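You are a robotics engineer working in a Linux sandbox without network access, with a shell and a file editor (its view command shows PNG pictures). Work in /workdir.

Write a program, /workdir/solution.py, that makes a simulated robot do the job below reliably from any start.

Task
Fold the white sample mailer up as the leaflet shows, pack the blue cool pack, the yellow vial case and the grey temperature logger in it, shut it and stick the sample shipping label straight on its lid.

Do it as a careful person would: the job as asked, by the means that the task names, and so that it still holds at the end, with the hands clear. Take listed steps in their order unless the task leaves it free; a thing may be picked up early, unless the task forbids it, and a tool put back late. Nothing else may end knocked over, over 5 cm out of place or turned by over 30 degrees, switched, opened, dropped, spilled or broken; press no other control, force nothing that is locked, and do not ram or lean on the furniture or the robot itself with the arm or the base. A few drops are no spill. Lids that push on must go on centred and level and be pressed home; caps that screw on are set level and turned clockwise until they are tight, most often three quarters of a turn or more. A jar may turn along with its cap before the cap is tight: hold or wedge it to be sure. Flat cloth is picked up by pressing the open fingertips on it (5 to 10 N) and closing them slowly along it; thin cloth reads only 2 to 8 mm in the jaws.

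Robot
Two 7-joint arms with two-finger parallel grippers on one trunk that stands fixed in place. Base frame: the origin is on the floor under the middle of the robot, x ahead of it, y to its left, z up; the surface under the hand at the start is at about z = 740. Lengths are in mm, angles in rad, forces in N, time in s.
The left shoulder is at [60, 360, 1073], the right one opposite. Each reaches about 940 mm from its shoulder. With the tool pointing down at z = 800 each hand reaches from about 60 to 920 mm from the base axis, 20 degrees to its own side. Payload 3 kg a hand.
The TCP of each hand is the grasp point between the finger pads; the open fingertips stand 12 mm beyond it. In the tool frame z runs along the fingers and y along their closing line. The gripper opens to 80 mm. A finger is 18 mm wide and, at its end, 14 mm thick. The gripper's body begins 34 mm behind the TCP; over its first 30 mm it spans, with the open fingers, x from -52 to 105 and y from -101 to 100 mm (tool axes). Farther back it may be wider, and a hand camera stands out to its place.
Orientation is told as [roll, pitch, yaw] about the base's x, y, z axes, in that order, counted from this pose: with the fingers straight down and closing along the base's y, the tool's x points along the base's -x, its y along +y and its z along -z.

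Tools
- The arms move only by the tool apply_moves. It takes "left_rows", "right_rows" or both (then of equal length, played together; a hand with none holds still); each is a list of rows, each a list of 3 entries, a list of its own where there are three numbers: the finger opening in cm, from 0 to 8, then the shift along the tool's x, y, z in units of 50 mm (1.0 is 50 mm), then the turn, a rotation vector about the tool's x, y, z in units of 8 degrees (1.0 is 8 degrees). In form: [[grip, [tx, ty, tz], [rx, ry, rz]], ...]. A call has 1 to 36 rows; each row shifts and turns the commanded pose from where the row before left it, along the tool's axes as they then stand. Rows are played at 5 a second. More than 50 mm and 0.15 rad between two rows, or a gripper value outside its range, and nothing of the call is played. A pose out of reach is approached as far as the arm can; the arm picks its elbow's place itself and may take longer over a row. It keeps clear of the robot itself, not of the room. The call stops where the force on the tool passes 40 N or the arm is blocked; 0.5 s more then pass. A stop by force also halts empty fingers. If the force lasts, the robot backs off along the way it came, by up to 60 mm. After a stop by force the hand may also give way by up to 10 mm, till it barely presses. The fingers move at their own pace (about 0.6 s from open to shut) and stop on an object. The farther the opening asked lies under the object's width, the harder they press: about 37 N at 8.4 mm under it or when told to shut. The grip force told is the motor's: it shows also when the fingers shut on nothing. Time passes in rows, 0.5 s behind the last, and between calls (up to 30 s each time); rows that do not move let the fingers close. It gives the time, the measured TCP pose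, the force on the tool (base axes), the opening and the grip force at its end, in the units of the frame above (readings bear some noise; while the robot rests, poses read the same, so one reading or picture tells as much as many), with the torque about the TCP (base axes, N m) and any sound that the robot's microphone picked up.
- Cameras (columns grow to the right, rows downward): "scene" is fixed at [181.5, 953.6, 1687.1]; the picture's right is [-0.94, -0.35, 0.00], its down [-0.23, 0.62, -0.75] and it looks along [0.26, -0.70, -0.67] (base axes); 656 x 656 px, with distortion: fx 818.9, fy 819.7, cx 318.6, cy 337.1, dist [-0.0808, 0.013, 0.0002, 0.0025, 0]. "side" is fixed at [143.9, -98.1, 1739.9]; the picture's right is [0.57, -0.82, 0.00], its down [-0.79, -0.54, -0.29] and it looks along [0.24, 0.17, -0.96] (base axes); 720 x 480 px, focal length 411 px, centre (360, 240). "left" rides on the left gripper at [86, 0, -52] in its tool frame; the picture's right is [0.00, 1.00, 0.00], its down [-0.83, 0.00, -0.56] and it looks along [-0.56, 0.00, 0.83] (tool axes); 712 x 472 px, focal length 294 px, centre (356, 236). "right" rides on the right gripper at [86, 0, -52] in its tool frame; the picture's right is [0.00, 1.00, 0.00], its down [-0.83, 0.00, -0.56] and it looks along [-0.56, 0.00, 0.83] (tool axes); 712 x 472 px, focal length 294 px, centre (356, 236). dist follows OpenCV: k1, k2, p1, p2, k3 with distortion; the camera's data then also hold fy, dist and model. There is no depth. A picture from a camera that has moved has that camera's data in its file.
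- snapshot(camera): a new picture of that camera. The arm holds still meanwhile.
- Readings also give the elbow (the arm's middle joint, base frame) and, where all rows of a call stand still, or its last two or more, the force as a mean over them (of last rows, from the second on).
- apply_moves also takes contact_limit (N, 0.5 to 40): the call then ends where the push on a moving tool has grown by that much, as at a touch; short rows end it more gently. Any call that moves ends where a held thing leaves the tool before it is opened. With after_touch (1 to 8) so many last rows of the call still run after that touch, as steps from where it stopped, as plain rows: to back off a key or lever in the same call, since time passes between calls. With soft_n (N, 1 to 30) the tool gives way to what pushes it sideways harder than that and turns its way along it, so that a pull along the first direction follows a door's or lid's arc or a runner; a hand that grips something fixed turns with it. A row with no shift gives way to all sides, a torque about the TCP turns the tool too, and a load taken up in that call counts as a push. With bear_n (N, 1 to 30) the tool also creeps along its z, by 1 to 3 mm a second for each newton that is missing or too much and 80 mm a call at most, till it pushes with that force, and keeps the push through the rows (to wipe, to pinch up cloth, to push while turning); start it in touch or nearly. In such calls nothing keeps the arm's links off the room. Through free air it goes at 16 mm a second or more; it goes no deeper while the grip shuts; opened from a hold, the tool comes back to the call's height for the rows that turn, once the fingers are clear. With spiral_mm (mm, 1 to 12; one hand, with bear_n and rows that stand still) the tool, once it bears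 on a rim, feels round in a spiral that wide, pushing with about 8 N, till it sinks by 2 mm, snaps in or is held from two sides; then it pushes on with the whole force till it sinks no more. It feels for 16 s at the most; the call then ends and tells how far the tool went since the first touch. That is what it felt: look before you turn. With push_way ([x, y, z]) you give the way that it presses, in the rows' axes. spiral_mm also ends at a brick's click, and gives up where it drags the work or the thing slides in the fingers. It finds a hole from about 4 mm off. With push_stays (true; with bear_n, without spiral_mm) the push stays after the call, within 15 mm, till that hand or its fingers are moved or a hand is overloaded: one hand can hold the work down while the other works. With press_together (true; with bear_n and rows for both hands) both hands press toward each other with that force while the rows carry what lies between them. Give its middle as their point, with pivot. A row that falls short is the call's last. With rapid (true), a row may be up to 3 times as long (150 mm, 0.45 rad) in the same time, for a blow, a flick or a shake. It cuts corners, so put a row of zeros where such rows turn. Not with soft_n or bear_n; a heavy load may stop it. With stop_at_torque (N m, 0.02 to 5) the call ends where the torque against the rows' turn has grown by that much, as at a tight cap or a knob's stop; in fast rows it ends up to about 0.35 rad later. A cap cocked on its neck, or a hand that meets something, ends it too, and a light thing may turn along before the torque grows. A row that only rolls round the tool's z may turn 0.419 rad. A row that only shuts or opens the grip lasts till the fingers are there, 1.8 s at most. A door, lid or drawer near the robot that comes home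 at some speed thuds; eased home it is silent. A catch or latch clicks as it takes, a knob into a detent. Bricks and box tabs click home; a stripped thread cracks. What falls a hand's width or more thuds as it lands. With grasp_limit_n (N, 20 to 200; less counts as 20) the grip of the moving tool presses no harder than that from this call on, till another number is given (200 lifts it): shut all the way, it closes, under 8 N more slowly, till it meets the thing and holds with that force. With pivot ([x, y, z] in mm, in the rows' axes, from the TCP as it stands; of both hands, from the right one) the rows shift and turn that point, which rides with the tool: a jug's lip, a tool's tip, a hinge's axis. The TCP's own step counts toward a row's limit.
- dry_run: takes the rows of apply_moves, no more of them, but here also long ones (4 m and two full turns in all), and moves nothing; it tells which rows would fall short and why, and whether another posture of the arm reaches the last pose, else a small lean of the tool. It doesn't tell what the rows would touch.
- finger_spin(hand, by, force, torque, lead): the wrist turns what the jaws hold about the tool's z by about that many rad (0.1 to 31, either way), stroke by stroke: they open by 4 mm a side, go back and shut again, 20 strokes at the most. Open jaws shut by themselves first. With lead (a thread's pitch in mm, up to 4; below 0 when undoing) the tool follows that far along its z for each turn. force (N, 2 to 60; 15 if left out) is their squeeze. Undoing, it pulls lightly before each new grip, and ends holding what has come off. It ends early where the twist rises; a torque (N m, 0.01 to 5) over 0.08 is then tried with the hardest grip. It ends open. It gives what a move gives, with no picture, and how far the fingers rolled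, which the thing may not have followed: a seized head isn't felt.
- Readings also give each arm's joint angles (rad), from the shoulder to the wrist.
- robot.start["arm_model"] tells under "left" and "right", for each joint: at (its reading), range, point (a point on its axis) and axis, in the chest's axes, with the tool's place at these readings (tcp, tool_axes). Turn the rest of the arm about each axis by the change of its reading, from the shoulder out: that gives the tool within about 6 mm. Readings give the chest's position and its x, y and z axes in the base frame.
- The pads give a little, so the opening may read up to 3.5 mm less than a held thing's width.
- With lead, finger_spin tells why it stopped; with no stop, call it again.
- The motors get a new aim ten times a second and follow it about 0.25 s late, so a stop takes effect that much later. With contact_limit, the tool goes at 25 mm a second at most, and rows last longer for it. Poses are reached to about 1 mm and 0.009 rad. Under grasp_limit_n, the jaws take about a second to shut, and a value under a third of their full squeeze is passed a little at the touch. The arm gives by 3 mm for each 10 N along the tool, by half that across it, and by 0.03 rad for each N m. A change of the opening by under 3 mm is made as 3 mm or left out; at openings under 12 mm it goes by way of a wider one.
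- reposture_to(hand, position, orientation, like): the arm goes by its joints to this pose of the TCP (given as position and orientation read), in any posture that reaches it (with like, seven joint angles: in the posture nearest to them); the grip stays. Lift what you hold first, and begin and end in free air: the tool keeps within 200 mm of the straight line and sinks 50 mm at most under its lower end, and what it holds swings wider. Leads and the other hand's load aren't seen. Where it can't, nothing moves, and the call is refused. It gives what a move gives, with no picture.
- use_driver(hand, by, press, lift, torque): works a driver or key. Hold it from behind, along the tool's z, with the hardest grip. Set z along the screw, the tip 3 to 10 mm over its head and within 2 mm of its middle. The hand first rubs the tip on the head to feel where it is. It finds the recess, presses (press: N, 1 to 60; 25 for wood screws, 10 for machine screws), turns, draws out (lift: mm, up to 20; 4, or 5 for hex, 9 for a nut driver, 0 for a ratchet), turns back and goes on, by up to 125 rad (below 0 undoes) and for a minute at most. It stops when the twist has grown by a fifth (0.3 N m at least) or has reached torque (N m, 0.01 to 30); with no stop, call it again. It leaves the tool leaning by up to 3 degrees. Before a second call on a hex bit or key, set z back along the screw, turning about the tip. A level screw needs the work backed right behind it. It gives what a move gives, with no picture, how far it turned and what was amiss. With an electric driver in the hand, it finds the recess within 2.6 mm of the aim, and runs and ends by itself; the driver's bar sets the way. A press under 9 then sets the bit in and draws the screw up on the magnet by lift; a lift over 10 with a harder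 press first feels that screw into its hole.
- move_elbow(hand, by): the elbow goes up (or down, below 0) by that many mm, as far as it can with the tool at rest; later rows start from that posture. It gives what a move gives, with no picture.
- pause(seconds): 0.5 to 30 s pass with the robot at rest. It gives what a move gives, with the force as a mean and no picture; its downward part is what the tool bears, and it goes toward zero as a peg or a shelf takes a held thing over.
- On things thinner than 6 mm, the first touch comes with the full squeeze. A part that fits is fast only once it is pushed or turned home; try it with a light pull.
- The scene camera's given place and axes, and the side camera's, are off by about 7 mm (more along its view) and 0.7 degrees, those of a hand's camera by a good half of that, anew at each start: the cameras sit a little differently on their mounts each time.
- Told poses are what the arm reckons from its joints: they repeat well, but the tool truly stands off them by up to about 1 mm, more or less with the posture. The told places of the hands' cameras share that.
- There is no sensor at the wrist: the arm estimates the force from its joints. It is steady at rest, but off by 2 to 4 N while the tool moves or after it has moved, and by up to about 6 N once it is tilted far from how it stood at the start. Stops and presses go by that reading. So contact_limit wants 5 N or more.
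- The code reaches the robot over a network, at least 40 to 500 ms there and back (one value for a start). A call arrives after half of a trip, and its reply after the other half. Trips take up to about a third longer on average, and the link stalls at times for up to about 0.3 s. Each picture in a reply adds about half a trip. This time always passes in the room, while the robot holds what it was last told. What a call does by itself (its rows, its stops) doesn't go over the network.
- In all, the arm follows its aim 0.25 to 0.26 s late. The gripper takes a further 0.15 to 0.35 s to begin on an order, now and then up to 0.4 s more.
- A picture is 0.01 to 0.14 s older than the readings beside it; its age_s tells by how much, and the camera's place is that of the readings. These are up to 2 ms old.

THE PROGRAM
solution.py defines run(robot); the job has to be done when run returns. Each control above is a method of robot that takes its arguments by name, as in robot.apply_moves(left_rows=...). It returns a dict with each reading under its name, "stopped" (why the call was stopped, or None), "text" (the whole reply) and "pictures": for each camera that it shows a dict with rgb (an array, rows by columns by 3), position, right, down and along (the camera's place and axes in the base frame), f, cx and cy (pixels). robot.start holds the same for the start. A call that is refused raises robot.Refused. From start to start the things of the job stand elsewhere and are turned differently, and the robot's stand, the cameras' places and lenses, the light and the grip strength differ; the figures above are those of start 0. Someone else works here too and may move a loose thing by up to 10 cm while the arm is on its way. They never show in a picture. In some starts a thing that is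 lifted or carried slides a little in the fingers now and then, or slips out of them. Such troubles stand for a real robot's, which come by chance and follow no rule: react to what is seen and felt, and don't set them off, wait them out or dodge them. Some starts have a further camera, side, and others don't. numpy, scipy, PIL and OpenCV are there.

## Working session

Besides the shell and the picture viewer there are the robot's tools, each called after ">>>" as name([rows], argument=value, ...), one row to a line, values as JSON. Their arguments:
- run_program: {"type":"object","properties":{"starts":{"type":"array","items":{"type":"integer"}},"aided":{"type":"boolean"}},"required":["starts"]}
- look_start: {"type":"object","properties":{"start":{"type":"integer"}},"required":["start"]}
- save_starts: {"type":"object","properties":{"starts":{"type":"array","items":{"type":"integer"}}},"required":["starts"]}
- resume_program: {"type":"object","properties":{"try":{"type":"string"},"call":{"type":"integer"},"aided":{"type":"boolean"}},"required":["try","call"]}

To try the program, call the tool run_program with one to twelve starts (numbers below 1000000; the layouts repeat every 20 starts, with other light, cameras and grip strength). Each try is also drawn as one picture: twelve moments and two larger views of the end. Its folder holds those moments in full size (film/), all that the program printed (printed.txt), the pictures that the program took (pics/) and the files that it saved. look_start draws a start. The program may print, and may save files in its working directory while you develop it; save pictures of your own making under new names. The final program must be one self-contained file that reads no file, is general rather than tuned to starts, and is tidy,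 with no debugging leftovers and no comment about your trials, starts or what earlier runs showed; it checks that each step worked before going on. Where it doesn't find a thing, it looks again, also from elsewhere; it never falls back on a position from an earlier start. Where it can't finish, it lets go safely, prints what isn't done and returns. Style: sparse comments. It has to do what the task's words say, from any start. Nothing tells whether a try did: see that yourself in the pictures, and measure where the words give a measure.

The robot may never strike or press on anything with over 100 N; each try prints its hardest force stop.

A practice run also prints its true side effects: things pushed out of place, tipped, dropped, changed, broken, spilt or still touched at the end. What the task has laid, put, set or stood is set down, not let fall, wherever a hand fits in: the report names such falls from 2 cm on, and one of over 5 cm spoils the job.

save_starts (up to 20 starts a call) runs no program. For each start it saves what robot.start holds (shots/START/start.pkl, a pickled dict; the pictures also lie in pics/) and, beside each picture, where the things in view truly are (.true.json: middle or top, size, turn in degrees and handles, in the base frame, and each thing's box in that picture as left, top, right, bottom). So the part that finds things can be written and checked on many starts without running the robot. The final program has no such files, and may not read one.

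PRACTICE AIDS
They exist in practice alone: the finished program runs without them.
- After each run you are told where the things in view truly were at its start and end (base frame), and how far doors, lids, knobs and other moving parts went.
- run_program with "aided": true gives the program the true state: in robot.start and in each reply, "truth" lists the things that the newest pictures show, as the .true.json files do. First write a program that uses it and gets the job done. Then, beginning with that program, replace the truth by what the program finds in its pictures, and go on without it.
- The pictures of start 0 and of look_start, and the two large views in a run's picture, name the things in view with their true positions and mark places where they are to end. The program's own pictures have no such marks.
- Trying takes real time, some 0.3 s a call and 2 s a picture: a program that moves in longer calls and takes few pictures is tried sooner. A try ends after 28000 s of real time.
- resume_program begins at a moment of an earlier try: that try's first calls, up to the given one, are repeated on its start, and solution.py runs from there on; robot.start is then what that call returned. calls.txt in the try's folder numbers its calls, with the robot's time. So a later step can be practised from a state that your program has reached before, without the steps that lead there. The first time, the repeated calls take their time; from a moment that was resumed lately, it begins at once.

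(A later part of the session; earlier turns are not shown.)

```bash
cd /workdir; cat src/core.py src/cell.py src/job.py src/dev.py
```

```text
import re
from functools import partial
from itertools import count, islice
from typing import Callable, NamedTuple

import cv2
import numpy as np
from scipy.ndimage import maximum_filter
from scipy.spatial.distance import cdist
from scipy.spatial.transform import Rotation

HANDS = ('left', 'right')
X, Y, Z = np.eye(3)
DOWN = np.diag([-1.0, 1.0, -1.0])
TABLE = 740.0
TIP = 12.3
SIDE = {'right': 1, 'left': -1}
OTHER = {'right': 'left', 'left': 'right'}
HINGE_V, HINGE_U, EAR_U, CARD = 56.5, 93.3, 90.5, 1.5


class Trouble(Exception):
    """A step went wrong in a way that another try may mend."""


class GiveUp(Exception):
    """The job can't be finished."""


def vec(*a):
    return np.array(a, float)


def unit(v):
    return np.asarray(v, float) / np.linalg.norm(v)


def rot(axis, deg):
    return Rotation.from_rotvec(unit(axis) * np.radians(deg)).as_matrix()


def sin(deg):
    return np.sin(np.radians(deg))


def cos(deg):
    return np.cos(np.radians(deg))


def wrap(deg, period=360):
    return (deg + period / 2) % period - period / 2


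def span(a, b, step):
    return np.linspace(a, b, int(np.ceil(abs(b - a) / step)) + 1)


def tool(heading, lean=0, toward=0):
    """Fingers down, the camera toward `heading`, the wrist leaning by `lean` toward `toward`."""
    return rot([-sin(toward), cos(toward), 0], lean) @ rot(Z, heading - 180) @ DOWN


def sided(hand, heading, lean=0, toward=0):
    """A tool orientation told for the right hand, mirrored for the left."""
    return tool(heading, lean, toward) if hand == 'right' else tool(180 - heading, lean, 180 - toward)


def split(R, hand):
    """A tool orientation as lean vector and heading, the heading kept inside the wrist's range."""
    up = -R[:, 2]
    axis = np.cross(Z, up)
    lean = axis * np.arctan2(np.linalg.norm(axis), up[2]) / max(np.linalg.norm(axis), 1e-9)
    x = Rotation.from_rotvec(-lean).apply(R[:, 0])
    middle = 105 if hand == 'left' else 255
    return np.append(lean, middle + wrap(np.degrees(np.arctan2(x[1], x[0])) - middle))


def join(s):
    return Rotation.from_rotvec(s[:3]).as_matrix() @ tool(s[3])


def at(point, R, grip, x=0, y=0):
    """The pose that puts the spot (x, y) of the fingertips' end face on `point`."""
    return vec(*point) - R @ vec(x, y, TIP), R, grip


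def foot(point, R, grip):
    """The pose with the fingertips' middle over `point` and their lowest corner at its height."""
    drop = 9 * abs(R[2, 0]) + (grip / 2 + 14) * abs(R[2, 1])
    return at(vec(*point) + drop * Z, R, grip)


def against(point, normal, R, grip=0, finger=None, overlap=0):
    """The pose in which the fingertips, or the one farthest along `finger`, touch a panel's face at `point`."""
    n = R.T @ normal
    half, y = (grip / 2 + 14, 0) if finger is None else (7, np.sign(R[:, 1] @ finger) * (grip / 2 + 7))
    return at(point + normal * (CARD + 9 * abs(n[0]) + half * abs(n[1]) + overlap * max(0, n[2])), R, grip, y=y)


def turned(pose, pivot, axis, deg, shift=(0, 0, 0)):
    Q = rot(axis, deg)
    return pivot + Q @ (pose[0] - pivot) + shift, Q @ pose[1], pose[2]


def moved(pose, *by):
    return pose[0] + by, pose[1], pose[2]


def raised(pose, by):
    return moved(pose, 0, 0, by)


def gripping(pose, grip):
    return pose[0], pose[1], grip


def apart(a, b):
    return np.linalg.norm(a[0] - b[0]) + 70 * np.linalg.norm(a[1] - b[1])


class Arms:
    """Moves the hands through poses (position, orientation, opening) given in a work frame on the table."""

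    def __init__(self, robot):
        self.robot, self.read = robot, robot.start
        self.clicks, self.holder, self.pushes, self.trails = 0, None, {}, {h: [] for h in HANDS}
        self.frame(0, 0, 0)
        self.aim = {h: self.measured(h) for h in HANDS}
        self.grip = {h: self.opening(h) for h in HANDS}

    def measured(self, hand):
        R = Rotation.from_euler('xyz', self.read[hand + '_orientation']).as_matrix() @ DOWN
        return vec(*self.read[hand + '_position']), R

    def opening(self, hand):
        return self.read[hand + '_opening']

    def sync(self, hand):
        self.aim[hand] = self.measured(hand)

    def miss(self, hand):
        return apart(self.aim[hand], self.measured(hand))

    def frame(self, x, y, yaw):
        self.origin, self.axes, self.yaw = vec(x, y, TABLE), rot(Z, yaw), yaw

    def local(self, p):
        return (np.asarray(p) - self.origin) @ self.axes

    def pose(self, hand):
        p, R = self.aim[hand]
        return self.local(p), self.axes.T @ R, self.grip[hand]

    def steps(self, paths, speed, turn):
        last = {h: self.aim[h] for h in paths}
        out = {h: [] for h in paths}
        for k in range(max(map(len, paths.values()))):
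            legs, n = {}, 1
            for h, path in paths.items():
                p, R, grip = path[min(k, len(path) - 1)]
                p, R = self.origin + self.axes @ p, self.axes @ R
                a, b = split(last[h][1], h), split(R, h)
                if abs(wrap(b[3] - a[3])) < 15:
                    b[3] = a[3] + wrap(b[3] - a[3])
                angle = np.degrees(np.linalg.norm(b[:3] - a[:3])) + abs(b[3] - a[3])
                n = max(n, int(np.ceil(5 * max(np.linalg.norm(p - last[h][0]) / speed, angle / turn) - 0.02)))
                legs[h] = last[h][0], p, a, b, grip
                last[h] = p, R
            for h, (p0, p, a, b, grip) in legs.items():
                out[h] += [(p0 + (p - p0) * t, join(a + (b - a) * t), grip) for t in np.arange(1, n + 1) / n]
        return out

    @staticmethod
    def rows(aim, steps):
        """The rows that lead from `aim` through the steps, and the aim that they leave."""
        (p, R), rows = aim, []
        for q, Q, grip in steps:
            shift, twist = R.T @ (q - p) / 50, Rotation.from_matrix(R.T @ Q).as_rotvec() / np.radians(8)
            shift, twist = shift / max(1, np.linalg.norm(shift) / 0.999), twist / max(1, np.linalg.norm(twist) / 1.07)
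            rows.append([float(np.clip(grip / 10, 0, 8)), list(shift), list(twist)])
            p, R = p + R @ shift * 50, R @ Rotation.from_rotvec(twist * np.radians(8)).as_matrix()
        return rows, (p, R)

    def reaches(self, hand, path):
        (p, R), rows = self.aim[hand], []
        for q, Q, _ in self.steps({hand: path}, 600, 100)[hand]:
            rows.append([8.0, list(R.T @ (q - p) / 50), list(Rotation.from_matrix(R.T @ Q).as_rotvec() / np.radians(8))])
            p, R = q, Q
        return 'short by' not in self.robot.dry_run(**{hand + '_rows': rows})['text']

    def go(self, *paths, **options):
        why = self.attempt(*paths, **options)
        if why:
            raise Trouble(why)

    def attempt(self, paths, speed=200, turn=40, wait=0, loaded=False, **options):
        """Plays each hand's poses in step and returns why that stopped early, if it did."""
        paths = {h: [p] if isinstance(p, tuple) else p for h, p in paths.items()}
        steps = {h: s + s[-1:] * wait for h, s in self.steps(paths, speed, turn).items()}
        self.pushes = {h: n for h, n in self.pushes.items() if h not in paths}
        while any(steps.values()):
            rows = {}
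            for h in paths:
                rows[h + '_rows'], self.aim[h] = self.rows(self.aim[h], steps[h][:36])
                self.grip[h] = rows[h + '_rows'][-1][0] * 10
            self.read = self.robot.apply_moves(**rows, **options)
            self.clicks += str(self.read.get('heard') or '').count('click')
            why, short = self.read['stopped'], 'out of reach' in self.read['text']
            row = re.search(r'row (\d+)', why or '')
            played = int(row[1]) if row else 36
            if short and not why and max(map(self.miss, paths)) > 12:
                why = 'out of reach'
            for h in paths:
                self.remember(h, steps[h][:played], speed >= 100)
                steps[h] = steps[h][played:]
                if why or short or 'bear_n' in options:
                    self.sync(h)
            for h in HANDS:
                if self.read['stopped'] and h not in paths:
                    self.restore(h, why)
            if why and (loaded or 'left the tool' not in why):
                return why

    def restore(self, hand, why):
        """A stop makes the idle hand slack too; it takes up its place or its push again."""
        pose = self.pose(hand)
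        self.sync(hand)
        if hand in self.pushes:
            self.bear(hand, self.pushes[hand])
        elif f'{hand} hand' not in why and np.linalg.norm(pose[0] - self.pose(hand)[0]) > 2:
            self.attempt({hand: pose}, 15)

    def remember(self, hand, steps, free):
        """Keeps the way by which a hand came down from free air, without its loops."""
        trail = self.trails[hand]
        for p, R, grip in steps:
            near = [k for k, (q, Q, _) in enumerate(trail) if apart((p, R), (q, Q)) < 8]
            if free and p[2] > TABLE + 135:
                trail[:] = [(p, R, grip)]
            elif near:
                q, Q, before = trail[near[0]]
                trail[near[0]:] = [(q, Q, max(grip, before))]
            else:
                trail.append((p, R, grip))

    def back_out(self, hand):
        for p, R, grip in self.trails[hand][::-1]:
            pose = self.local(p), self.axes.T @ R, max(grip, self.grip[hand])
            if self.attempt({hand: pose}, 60, wait=3 * (grip > self.grip[hand] + 8)):
                return False
        return True

    def twisted(self, hand):
        return np.abs(vec(*self.read[hand + '_joint angles'])[0:5:2] - (0.2, 0, 0.4)).max() > 1.15

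    def untwist(self, hand, pose):
        """Takes the arm to a pose in free air by its joints, in a posture like the one it began with."""
        angles = Rotation.from_matrix(self.axes @ pose[1] @ DOWN).as_euler('xyz')
        try:
            self.read = self.robot.reposture_to(hand=hand, position=list(self.origin + self.axes @ pose[0]), orientation=list(angles),
                                                like=list(self.robot.start[hand + '_joint angles']))
        except self.robot.Refused as why:
            raise Trouble(str(why))
        self.sync(hand)

    def bear(self, hand, newtons):
        """Pushes down where the hand stands, and goes on pushing till it is moved."""
        pose = self.pose(hand)
        self.go({hand: pose}, wait=8, bear_n=newtons, push_way=list(-pose[1][2]), push_stays=True)
        self.pushes[hand] = newtons

    def press(self, hand, newtons):
        """Sinks a hand that nearly touches till it pushes down with about that force."""
        for _ in range(5):
            lack = newtons - self.read[hand + '_force'][2]
            if abs(lack) < 2.5:
                break
            self.go({hand: raised(self.pose(hand), -np.clip(lack / 2.8, -4, 5))}, 10, wait=2)

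    def ease(self, hand, rise=24):
        self.go({hand: raised(self.pose(hand), rise)}, 25)
        self.sync(hand)
        self.holder = None



SURE = 0.62
VANTAGES = [(x, y, heading) for heading in (0, -70) for x, y in ((600, 270), (460, 420), (440, 150), (640, 120))]


class Cell(Arms):
    """The arms, and what their cameras have shown of the bench."""

    def __init__(self, robot):
        super().__init__(robot)
        self.mount = {h: np.zeros(6) for h in HANDS}
        self.box = {'x': 520, 'y': 0, 'yaw': -90, **dict.fromkeys(MAILER.crease, 0)}
        self.places, self.locked, self.packed = {}, set(), set()
        self.edge = self.leaflet = self.feeder = self.start = self.home = None
        self.labelled, self.seen = False, None

    def snap(self, hand):
        return View(self.robot.snapshot(camera=hand)['pictures'][hand], hand, self.opening(hand), self.mount)

    def travel(self, poses, height):
        """Up to a height, and on from there to each hand's pose."""
        up = {h: raised(self.pose(h), max(0, height - self.pose(h)[0][2])) for h in poses}
        if self.attempt({h: [up[h], poses[h]] for h in poses}):
            for h in poses:
                self.attempt({h: raised(self.pose(h), max(0, 320 - self.pose(h)[0][2]))})
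                self.untwist(h, raised(poses[h], max(0, 320 - poses[h][0][2])))
            self.go(poses)

    def overview(self, x=520, y=390, heading=0):
        self.frame(x, 0, -90)
        self.travel({h: at((SIDE[h] * y, 0, 300), sided(h, heading, 8, 180), 80) for h in HANDS}, 300)
        return [self.snap(h) for h in HANDS]

    def seek(self, what, finder, views, enough):
        """Runs a finder on the pictures, and on new ones from other vantages till it is sure enough."""
        for vantage in [None] + VANTAGES:
            worth, state = finder(self.overview(*vantage) if vantage else views)
            if worth > enough:
                return state
        raise GiveUp(f'the {what} is nowhere to be seen')

    def survey(self):
        """Finds the blank, calibrates the hand cameras on it, and finds all else."""
        views = self.overview()
        self.box = self.seek('mailer', lambda views: locate(MAILER, self.box, views, (230, 260), np.arange(0, 360, 6), 14), views, 0.4)
        middle = placed(70 * Y, spot(self.box))
        for hand in HANDS:
            self.frame(*middle[:2], -90)
            for a in (45, -45, -135):
                self.go({hand: at((SIDE[hand] * 70 * cos(a), 70 * sin(a), 220), sided(hand, a), 80)})
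                views.append(self.snap(hand))
            self.go({hand: at((SIDE[hand] * 330, -60, 300), sided(hand, 0), 80)})
        self.box = refine(MAILER, self.box, views, PLACE, (12, 9, 5, 3, 2, 2), self.mount)
        if min(merit(MAILER, self.box, [view]) for view in views[2:]) < 0.55:
            self.mount = {h: np.zeros(6) for h in HANDS}
            raise Trouble('the pictures of the blank disagree')
        self.edge = self.seek('bench edge', lambda views: locate(BENCH, dict(x=380, y=0, yaw=-90), views, (190, 0), (-3, 0, 3), 4), views[:2], 0.4)['x']
        behind = dict(x=self.edge + 450, y=0, yaw=-90)
        self.leaflet = self.seek('leaflet', lambda views: locate(LEAFLET, behind, views, (120, 300), range(-8, 9, 4), 10), views, 0.33)
        self.feeder = self.seek('label', lambda views: discover(FEEDER, views, self.edge), views, 0.55)
        self.find_items(views)

    def find_items(self, views=None):
        views = views or self.overview()
        for name in ITEMS:
            if name not in {*self.places, *self.packed}:
                self.places[name] = self.seek(name, lambda views: discover(ITEMS[name], views, self.edge), views, 0.72)

    def both_sides(self):
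        x, y, yaw = spot(self.box)
        self.frame(max(x, 425), y, yaw if abs(wrap(yaw + 90)) < 12 else -90)
        poses = {h: at((SIDE[h] * 135, -20, 200), sided(h, -20, 20, -20), 80) for h in HANDS}
        self.travel(poses, 200)
        for hand in filter(self.twisted, HANDS):
            free = at((SIDE[hand] * 330, -30, 320), sided(hand, -20), 80)
            self.travel({hand: free}, 200)
            self.untwist(hand, free)
            self.travel({hand: poses[hand]}, 200)
        return [self.snap(h) for h in HANDS]

    def look(self, expected=None):
        """Measures the mailer's place and creases and sees what lies in it; the work frame is then the mailer's."""
        expected, views = expected or {}, self.both_sides()
        worth, box = fit_mailer(self.box, views, expected, 14, 4)
        if worth < SURE:
            box = fit_mailer(self.box, views + self.overview(), expected, 154, 40)[1]
            self.box.update({k: box[k] for k in PLACE})
            views = self.both_sides()
            worth, box = fit_mailer(self.box, views, expected, 14, 4)
        if worth < SURE:
            worth, box = fit_mailer(box, views, {name: box[name] for name in MAILER.crease}, 14, 4)
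        if worth < 0.45:
            raise GiveUp('the mailer is not to be made out')
        self.box = box
        self.frame(*spot(box))
        self.seen = self.read
        if len(self.locked) == 2:
            self.packed |= {name for name in ITEMS if name not in self.places and lies_in(box, ITEMS[name], views)}

    @property
    def looking(self):
        return self.seen is self.read

    def glance(self, hand):
        """Makes sure on the way down that the mailer still lies where it did."""
        self.sync(hand)
        view = self.snap(hand)
        good, seen = agreement(MAILER, self.box, view, MAILER.edges(self.box, view))
        if (good * seen).sum() < 0.45 * seen.sum():
            raise Trouble('the mailer is not where it was')

    def retreat(self):
        """Draws both hands back by the way they came, the one that holds the card last, or else straight up."""
        for hand in sorted(HANDS, key=lambda h: h in self.pushes or h == self.holder):
            if not self.back_out(hand):
                p, R, _ = self.pose(hand)
                grip = min(self.opening(hand) + 16, 80)
                self.attempt({hand: (p, R, grip)}, wait=3)
                self.attempt({hand: (p - 60 * R[:, 2], R, grip)}, 40)
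            self.attempt({hand: raised(self.pose(hand), max(0, 200 - self.pose(hand)[0][2]))}, 100)
        self.holder = None


class Step(NamedTuple):
    name: str
    act: Callable
    done: Callable
    needs: tuple = ()
    creases: dict = None
    tries: int = 4


def near(cell, place, mm, degrees):
    x, y, yaw = spot(cell.box)
    return np.hypot(x - place[0], y - place[1]) < mm and abs(wrap(yaw - place[2])) < degrees


def past(**angles):
    return lambda cell: all(cell.box[name.replace('_', ' ')] > angle for name, angle in angles.items())


def survey(cell):
    cell.survey()
    choose_places(cell)


def job():
    """The steps in the leaflet's order. What a step needs is made sure of before each try, its creases are measured after."""
    def at_place(which):
        return Step('moving the mailer', lambda cell: carry(cell, getattr(cell, which)), lambda cell: near(cell, getattr(cell, which), 15, 6), (), {'front': 77})

    found = Step('finding the items', Cell.find_items, lambda cell: len({*cell.places, *cell.packed}) == len(ITEMS))
    cleared = Step('clearing the bench', clear_bench, lambda cell: len(cell.places) == len(ITEMS) and not in_the_way(cell), (found,), None, 9)
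    seen = Step('looking at the blank', Cell.look, lambda cell: cell.looking)
    laid = Step('placing the blank', slide_blank, lambda cell: cell.box['front'] > FRONT_RAISED or near(cell, cell.start, 4, 2), (cleared, seen), {}, 6)
    at_start, at_home = at_place('start'), at_place('home')
    yield Step('surveying the bench', survey, lambda cell: cell.home is not None)
    yield cleared
    yield Step('folding the front wall', fold_front, past(front=65), (seen, laid), {'front': 78})
    yield Step('creasing the back wall', lift_back, past(back=22), (at_start,), {'front': 77, 'back': 39})
    yield Step('folding the back wall', fold_back, past(back=58), (at_start,), {'back': 76, 'lid': 0})
    for hand in HANDS:
        ears = f'{hand} back ear', f'{hand} front ear'
        yield Step(f'folding the {hand} ears', partial(fold_ears, hand=hand), past(**dict.fromkeys(ears, EAR_REST)), (at_home,),
                   {'front': 77, 'back': 73, **dict.fromkeys(ears, 86)})
    for hand in HANDS[::-1]:
        wall = f'{hand} wall'
        yield Step(f'creasing the {wall}', partial(crease_side, hand=hand), past(**{wall: 19}), (at_home,), {wall: 26})
        yield Step(f'locking the {wall}', partial(roll_side, hand=hand), lambda cell, hand=hand: hand in cell.locked, (at_home,),
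                   dict.fromkeys(('front', 'back', wall, f'{hand} top', f'{hand} inner'), 90))
    for name in ITEMS:
        yield Step(f'packing the {name}', partial(pack, name=name), lambda cell, name=name: name in cell.packed, (at_home, found), {})
    yield Step('folding the right wing', fold_right_wing, past(right_wing=85), (at_home,), {'lid': 0, 'right wing': 97})
    yield Step('folding the left wing and the tuck flap', fold_left_wing_and_tuck, past(left_wing=85, tuck=40), (at_home,),
               {'lid': 0, 'left wing': 97, 'tuck': 52})
    yield Step('shutting the lid', shut_lid, past(lid=86, tuck=74), (at_home,), {'lid': 91, 'tuck': 88})
    yield Step('sticking the label on', stick_label, lambda cell: cell.labelled, (), {'lid': 91})


def achieve(cell, step):
    for _ in range(step.tries):
        if step.done(cell):
            return
        for need in step.needs:
            achieve(cell, need)
        if step.done(cell):
            return
        try:
            step.act(cell)
        except Trouble as why:
            print(f'{step.name}: {why}')
            cell.retreat()
        if step.creases is not None:
            cell.look(step.creases)
    if not step.done(cell):
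        raise GiveUp(f'{step.name} failed {step.tries} times')


def run(robot):
    cell, steps = Cell(robot), list(job())
    try:
        while steps:
            achieve(cell, steps[0])
            steps.pop(0)
        print('The mailer is folded, packed, shut and labelled.')
    except (GiveUp, Trouble, robot.Refused) as why:
        cell.retreat()
        print(f'Stopped, since {why}. Not done:', ', '.join(step.name for step in steps))


# ---- development only ----
import sys as _sys, time as _time, pickle as _pickle, traceback as _tb
np.set_printoptions(precision=1, suppress=True, linewidth=200)
_log = open('log.txt', 'w'); _sf = open('states.pkl', 'wb'); RESUME = None; STOP = None; _print = print
def print(*a):
    _log.write(' '.join(str(x) for x in a) + '\n'); _log.flush()
TN = {'front': 'front wall', 'back': 'back wall', 'lid': 'lid', 'tuck': 'tuck flap'}
for _h in HANDS:
    TN.update({f'{_h} {a}': f'{_h} {b}' for a, b in (('front ear', 'front ear'), ('back ear', 'back ear'), ('wall', 'outer wall'), ('top', 'wall top'), ('inner', 'inner wall'), ('wing', 'lid wing'))})
IN = {'cool pack': 'blue cool pack', 'vial case': 'yellow vial case', 'logger': 'grey temperature logger', 'label': 'sample shipping label'}
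KEEP = 'aim grip pushes origin axes yaw mount box places locked packed edge leaflet feeder start home labelled clicks trails holder'.split()
def _stack():
    f = _sys._getframe(); o = []
    while f: o.append((f.f_code.co_name, f.f_lineno)); f = f.f_back
    return [x for x in o if x[0] not in ('_stack', '_fine', '_look', 'call', 'go', 'attempt', 'show', 'snap', '<listcomp>', 'travel', 'bring', '<dictcomp>', '<genexpr>')]
class Spy:
    def __init__(s, robot):
        s.r = robot; s.start = robot.start; s.Refused = robot.Refused; s.T = {}; s.n = 0; s.upd(s.start); s.last = s.start; s.step = 'survey'
    def upd(s, st):
        s.fresh = set()
        for t in st.get('truth', []):
            n = t['name'].replace('white sample mailer ', ''); s.T[n] = t; s.fresh.add(n)
    def __getattr__(s, name):
        def call(**kw):
            c = s.cell; st = getattr(s.r, name)(**kw); s.n += 1
            if name == 'dry_run':
                if 'short by' in st['text']: print('  dry', s.n, ' '.join(st['text'].split())[:150])
                return st
            s.upd(st)
            if 'clock' in st: s.last = st
            if name == 'snapshot':
                _pickle.dump(dict(pic={k: {**v, 'rgb': cv2.imencode('.png', v['rgb'])[1]} for k, v in st['pictures'].items()}, truth=s.T, fresh=s.fresh, stack=[x[0] for x in _stack()], step=s.step, mount=c.mount, box=c.box, locked=c.locked, frame=(*c.origin[:2], c.yaw), read={k: v for k, v in s.last.items() if k.startswith(HANDS)}), open(f'shot{s.n:04d}.pkl', 'wb'))
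                return st
            txt = [l for l in st['text'].split('\n') if l and not l.startswith(('clock', 'left_', 'right_', 'chest', 'left joints allow', 'right joints allow', 'stops so far'))]
            if txt: print('  !', s.n, ' / '.join(t.replace('(the readings are from after the stop); the commanded pose is now the measured one', '').replace('out of reach, approached as far as the arm can', 'OOR')[:200] for t in txt))
            show(c, [h for h in HANDS if h + '_rows' in kw])
            return st
        return call
def show(c, hands):
    s = c.robot; o = f"[{s.n} t={s.last['clock']:.0f} %s:%d]" % _stack()[0]
    for h in HANDS:
        p, F = c.local(s.last[h + '_position']), c.axes.T @ s.last[h + '_force']
        if h in hands or np.linalg.norm(F) > 6:
            q = vec(*s.last[h + '_joint angles']); mg = np.minimum(q - (-2.86, -1.73, -2.86, .1, -2.86, -.58, -3.65), (2.86, 1.73, 2.86, 3.04, 2.86, 3.12, 2.08) - q)
            if mg.min() < 0.12: o += f" J{h[0]}{mg.argmin() + 1}:{mg.min():.2f}"
            o += f" {h[0]}{p} e{p - c.pose(h)[0]} F{F.round().astype(int)} g{s.last[h + '_opening']:.0f}"
    m = s.T.get('white sample mailer')
    if m: o += f" | box {c.local(m['centre'])} y{wrap(m['yaw'] - c.yaw):.1f} t{m['tilt']} "
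    ab = lambda n: ''.join(w[0] for w in n.split()); t = s.T.get(IN['label'])
    if t and 'label' in s.step: o += f"LAB{c.local(t['centre'])} y{wrap(t['yaw'] - c.yaw):.0f} t{t['tilt']} z{vec(*t.get('foot_top_z', (0, 0))) - 740} "
    print(o + ' '.join(f"{ab(n)}={t['now']:.0f}" for n, t in sorted(s.T.items()) if 'now' in t and n in s.fresh and abs(t['now']) > 0.9))
def things(c, tag):
    T = c.robot.T
    if T: print('  #', tag, *[f"{n}: {c.local(T[t]['centre'])} y{wrap(T[t]['yaw'] - c.yaw):.0f} t{T[t]['tilt']}" for n, t in IN.items() if t in T])
FINE = ()
def _fine(c, paths, *a, **k):
    if _stack()[0][0] in FINE and len(paths) == 1 and isinstance(next(iter(paths.values())), list):
        (h, ps), = paths.items()
        for p in ps:
            why = Arms.attempt(c, {h: p}, *a, **k)
            if why: return why
    else: return Arms.attempt(c, paths, *a, **k)
def keep(cell):
    spy = cell.robot; _pickle.dump(dict(k=spy.k, n=spy.n, T=spy.T, cell={a: getattr(cell, a) for a in KEEP}), _sf); _sf.flush()
def _fit(old, views, expected, reach, turn, fit=fit_mailer):
    w, b = fit(old, views, expected, reach, turn)
    if w < SURE or reach > 14: print(f'  fit reach {reach} worth {w:.2f}', vec(*spot(b)))
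    _fit.w = w; return w, b
fit_mailer = _fit
def _look(c, expected=None, look=Cell.look):
    look(c, expected); T = c.robot.T; m = T.get('white sample mailer'); ab = lambda n: ''.join(w[0] for w in n.split())
    o = f"  = {_fit.w:.2f} {vec(*spot(c.box))} " + ' '.join(f'{ab(n)}={c.box[n]:.0f}' for n in expected or ())
    if m: o += f" err {c.local(m['centre'])[:2]} {wrap(m['yaw'] - c.yaw):.1f} " + ' '.join(f"{ab(n)}:{c.box[n]:.0f}/{T[t]['now']:.0f}" for n, t in TN.items() if t in c.robot.fresh and 'now' in T[t] and abs(c.box[n] - T[t]['now']) > 8)
    print(o, *c.packed); keep(c)
Cell.look = _look
def run(robot):
    if FINE: Cell.attempt = _fine
    spy = Spy(robot); cell = spy.cell = Cell(spy); steps = list(job())
    try:
        if RESUME:
            state = _pickle.loads(RESUME); cell.__dict__.update(state['cell']); spy.n = state['n']; spy.T = {**state['T'], **spy.T}; steps = steps[state['k'] + 1:]; cell.seen = cell.read
            if 'reframe' in state: cell.frame(*spot(cell.box))
        for step in steps:
            k = [s.name for s in job()].index(step.name) - 1; spy.step = step.name
            if k == STOP: break
            spy.k = k; keep(cell)
            print(f'STEP {k} {step.name} call {spy.n}'); achieve(cell, step)
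            if k < 0: print('SURVEY', cell.edge, vec(*spot(cell.box)), 'start', vec(*cell.start), 'home', vec(*cell.home), 'mount', *cell.mount.values())
            if 'pack' in step.name or 'label' in step.name or k == 0: things(cell, 'after')
        print('DONE'); _print('DONE')
    except (Trouble, GiveUp) as e: print('GIVEUP', spy.step, e); _print('GIVEUP', spy.step, e); cell.retreat()
    except Exception: print(_tb.format_exc()); _print(_tb.format_exc()[-600:])
```

```bash
cd /workdir; ls runs/064_start1 runs/064_start1/pics; cat lg.sh; tail -40 runs/064_start1/log.txt | cut -c1-260
```

```text
runs/064_start1:
calls.txt
film
film.png
log.txt
pics
printed.txt
shot0397.pkl
shot0403.pkl
shot0411.pkl
shot0414.pkl
shot0415.pkl
shot0419.pkl
shot0422.pkl
shot0425.pkl
solution.py
states.pkl

runs/064_start1/pics:
450_right.json
450_right.png
453_right.json
453_right.png
459_left.json
459_left.png
467_left.json
467_left.png
471_left.json
471_left.png
472_right.json
472_right.png
476_left.json
476_left.png
479_left.json
479_left.png
482_left.json
482_left.png
# usage: lg.sh run keep-regex [angles to keep]
f=$(ls -d /workdir/runs/$1* | head -1)/log.txt
python3 - "$f" "$2" "$3" <<'PY'
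import sys,re
keep=sys.argv[3].split()
for l in open(sys.argv[1]):
    l=re.sub(r' +',' ',l.rstrip()).replace('[ ','[').replace(' ]',']')
    m=re.match(r' ?(?:\[|! )(\d+)',l); n=int(m[1]) if m else globals().get('n',0)
    sel=sys.argv[2]
    if re.fullmatch(r'\d+-\d+',sel):
        a,b=map(int,sel.split('-'))
        if not a<=n<=b: continue
    elif not re.search(sel,l): continue
    if keep: l=re.sub(r' ([a-z]+)=-?\d+',lambda m:m[0] if m[1] in keep else '',l)
    if 'E' not in keep: l=re.sub(r' e\[[^\]]*\]','',l)
    l=re.sub(r'(\d)\.0?(?=[ \]])',r'\1',l)
    print(l[:200])
PY
STEP 16 sticking the label on call 394
[395 t=1075 peel_label:1364] l[-281.1  -19.   222.2] e[-1.1  1.  -0.1] F[1 2 1] g80 | box [-3.7 -0.2  2. ] y-0.4 t0 LAB[360.4 237.6  75. ] y-0 t0 z[74. 76.] bw=91 fw=89 l=91 rbe=90 rfe=90 riw=89 rlw=95 row=90 rwt=90 tf=88
[396 t=1079 peel_label:1366] r[ -0.1 -19.9 200.7] e[-0.1  0.1 -1.6] F[ 0 -1  0] g80 | box [-361.6 -245.     2. ] y0.3 t0 LAB[-0.8 -2.1 75. ] y0 t0 z[74. 76.] fw=89 lbe=90 lfe=90 liw=85 llw=101 low=90 lwt=95 l=91 tf=88
[398 t=1085 peel_label:1372] Jr5:0.11 r[ -0.2 -64.6 101.5] e[-0.2  0.8 -0. ] F[ 0 -1  1] g29 | box [-363.9 -243.     2. ] y0.1 t0 LAB[-2.2 -1.5 75. ] y0 t0 z[74. 76.] lbe=90 lfe=90 liw=85 llw=101 low=90 lwt=95 l=91 rbe=90 rwt=90
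[399 t=1086 peel_label:1374] Jr5:0.12 r[ -0.  -37.9  85.3] e[-0.  -0.5 -0.2] F[0 0 0] g29 | box [-363.9 -243.     2. ] y0.1 t0 LAB[-2.2 -1.5 75. ] y0 t0 z[74. 76.] fw=89 lbe=90 lfe=90 liw=85 llw=101 low=90 lwt=95 l=91 rbe=90
[400 t=1088 peel_label:1375] r[  0.4 -37.7  89.9] e[ 0.4 -0.3  0.4] F[0 1 0] g0 | box [-363.9 -243.     2. ] y0.1 t0 LAB[-2.1  0.5 82. ] y0 t0 z[75. 90.] fw=89 lbe=90 lfe=90 liw=85 llw=101 low=90 lwt=95 l=91 rbe=90
[401 t=1092 peel_label:1376] r[  -0.2 -105.6  156.8] e[-0.2 -0.2  0.3] F[ 0  1 -1] g0 | box [-363.9 -243.     2. ] y0.1 t0 LAB[ -2.3 -73.5 133. ] y0 t37 z[110. 157.] lbe=90 lfe=90 liw=85 llw=101 low=90 lwt=95 l=91 rbe=90 rwt=90
[402 t=1097 stick_label:1596] l[ 59.8  10.5 247.7] e[-0.2  0.5  0.4] F[0 3 0] g80 r[160.3 -33.1 141.4] e[ 0.3 -0.7 -0.1] F[-1  0  1] g0 | box [-3.7 -0.2  2. ] y-0.4 t0 LAB[158.3  -0.3 118. ] y1 t37 z[ 94. 141.] bw=91 fw=89 l=91 rbe=90 rfe=90 riw=89 rlw=95 row=
[404 t=1105 stick_label:1598] l[-159.5   31.2  164.5] e[-0.7  0.2  0.1] F[0 4 1] g0 r[ 20.2 -33.  146.3] e[ 0.2 -0.5 -1.2] F[0 0 0] g0 | box [-3.7 -0.2  2. ] y-0.4 t0 LAB[ 18.3  -0.8 122. ] y1 t37 z[ 99. 146.] bw=91 fw=89 lwt=95 l=91 rfe=90 riw=89 rlw=95 row=9
[405 t=1108 stick_label:1599] r[ 20.6 -29.7 111.2] e[ 0.6 -0.2 -1.3] F[-1  0  1] g0 | box [-3.7 -0.2  2. ] y-0.4 t0 LAB[18.4  2.2 87. ] y1 t37 z[ 63. 111.] bw=91 fw=89 l=91 rbe=90 rfe=90 riw=89 rlw=95 row=90 rwt=90 tf=88
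[406 t=1109 stick_label:1599] r[ 20.6 -31.2 104.4] e[ 0.6 -0.7 -1.1] F[-1 -1  1] g0 | box [-3.7 -0.2  2. ] y-0.4 t0 LAB[18.4  2.2 82. ] y1 t34 z[ 60. 104.] bw=91 fw=89 l=91 rbe=90 rfe=90 riw=89 rlw=95 row=90 rwt=90 tf=88
[407 t=1110 stick_label:1599] r[ 20.5 -33.9  94.9] e[ 0.5 -0.4 -0.6] F[-1  1  1] g0 | box [-3.7 -0.2  2. ] y-0.4 t0 LAB[18.4  2.2 77. ] y1 t24 z[60. 95.] bw=91 fw=89 l=91 rbe=90 rfe=90 riw=89 rlw=95 row=90 rwt=90 tf=88
[408 t=1112 stick_label:1599] r[ 20.8 -35.9  86.7] e[ 0.8 -0.4 -0.8] F[-2  0  0] g0 | box [-3.7 -0.2  2. ] y-0.4 t0 LAB[19.3  1.2 73. ] y1 t17 z[60. 87.] bw=91 fw=89 l=91 rbe=90 rfe=90 riw=89 rlw=95 row=90 rwt=90 tf=88
[409 t=1113 stick_label:1599] r[ 20.6 -37.3  81.6] e[ 0.6 -0.8 -0.9] F[-1  0  1] g0 | box [-3.7 -0.2  2. ] y-0.4 t0 LAB[18.3  0.2 71. ] y1 t12 z[60. 81.] bw=91 fw=89 l=91 rbe=90 rfe=90 riw=89 rlw=95 row=90 rwt=90 tf=88
[410 t=1116 stick_label:1600] l[10.6 31.6 86.5] e[-0.7  0.6  0.1] F[-2  4  1] g0 | box [-3.7  0.8  2. ] y-0.4 t0 LAB[19.3  0.2 71. ] y1 t12 z[60. 81.] bw=91 fw=89 l=91 rbe=90 rfe=90 riw=89 rlw=95 row=90 rwt=90 tf=88
[412 t=1118 stick_label:1601] l[10.4 31.8 77.4] e[-0.9  0.8  1. ] F[-2  4  2] g0 | box [-3.7  0.8  1. ] y-0.4 t0 LAB[18.3  0.2 71. ] y-0 t12 z[60. 81.] bw=91 fw=89 l=91 rbe=90 rfe=90 riw=89 rlw=95 row=90 rwt=90 tf=88
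[413 t=1121 bear:269] l[10.8 31.8 75.7] e[-0.5  0.8 -0.7] F[-1  3 10] g0 | box [-3.7  0.8  1. ] y-0.4 t0 LAB[18.3  0.2 71. ] y-0 t12 z[60. 81.] bw=91 fw=89 l=91 rbe=90 rfe=90 riw=89 rlw=95 row=90 rwt=90 tf=88
[416 t=1124 stick_label:1603] l[10.9 31.7 75.9] e[ 0.1 -0.1  0.2] F[-1  3  8] g0 r[ 20.6 -37.   84.2] e[ 0.6 -0.5 -1.3] F[-2  0  1] g12 | box [-3.7 -0.2  1. ] y-0.4 t0 LAB[18.3 -0.8 69. ] y-0 t14 z[60. 78.] bw=91 fw=89 l=91 rbe=90 rfe=90 riw=89 rlw=95 row=90 r
[417 t=1125 stick_label:1605] l[10.9 31.7 75.9] e[ 0.1 -0.1  0.2] F[-1  3  8] g0 r[ 20.7 -40.1  85.5] e[ 0.7 -0.6 -1. ] F[-1  0  0] g12 | box [-3.7 -0.2  1. ] y-0.4 t0 LAB[18.3 -0.8 69. ] y1 t13 z[60. 78.] bw=91 fw=89 l=91 rbe=90 rfe=90 riw=89 rlw=95 row=90 rw
[418 t=1126 stick_label:1605] l[10.9 31.8 75.8] e[ 0.1 -0.   0.1] F[0 3 8] g0 r[ 20.3 -42.6  85.5] e[ 0.3 -0.1 -1. ] F[0 0 0] g12 | box [-3.7 -0.2  1. ] y-0.4 t0 LAB[18.3 -0.8 68. ] y-0 t12 z[60. 76.] bw=91 fw=89 l=91 rbe=90 rfe=90 riw=89 rlw=95 row=90 rwt=90 
[420 t=1128 stick_label:1605] l[10.9 31.8 75.8] e[ 0.1 -0.   0.1] F[-1  3  9] g0 r[ 20.5 -47.6  85.4] e[ 0.5 -1.1 -1.1] F[-1  1  0] g12 | box [-3.7 -0.2  1. ] y-0.4 t0 LAB[18.3 -1.8 59. ] y-0 t2 z[57. 61.] bw=91 fw=89 l=91 rbe=90 rfe=90 riw=89 rlw=95 row=90 rw
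[421 t=1129 stick_label:1605] l[10.9 31.8 75.8] e[ 0.1 -0.   0.1] F[-1  3  8] g0 r[ 20.5 -53.   85.5] e[ 0.5 -0.5 -1. ] F[-1  0  0] g12 | box [-3.7 -0.2  1. ] y-0.4 t0 LAB[19.3 -0.8 59. ] y-0 t2 z[57. 61.] bw=91 fw=89 l=91 rbe=90 rfe=90 riw=89 rlw=95 row=90 rw
[423 t=1131 stick_label:1605] l[10.9 31.8 75.8] e[ 0.1 -0.   0.1] F[-1  3  9] g0 r[ 20.5 -61.5  86.3] e[ 0.5 -1.  -1.2] F[-1  1  0] g12 | box [-3.7 -0.2  1. ] y-0.4 t0 LAB[19.3 -0.8 59. ] y-0 t2 z[57. 61.] bw=91 fw=89 l=91 rbe=90 rfe=90 riw=89 rlw=95 row=90 rw
[424 t=1133 stick_label:1605] l[10.9 31.8 75.8] e[ 0.1 -0.   0.1] F[-1  4  8] g0 r[ 20.2 -70.8  89. ] e[ 0.2 -0.3 -0.5] F[0 0 1] g12 | box [-3.7 -0.2  1. ] y-0.4 t0 LAB[19.3 -0.8 59. ] y-0 t2 z[57. 61.] bw=91 fw=89 l=91 rbe=90 rfe=90 riw=89 rlw=95 row=90 rwt=9
```

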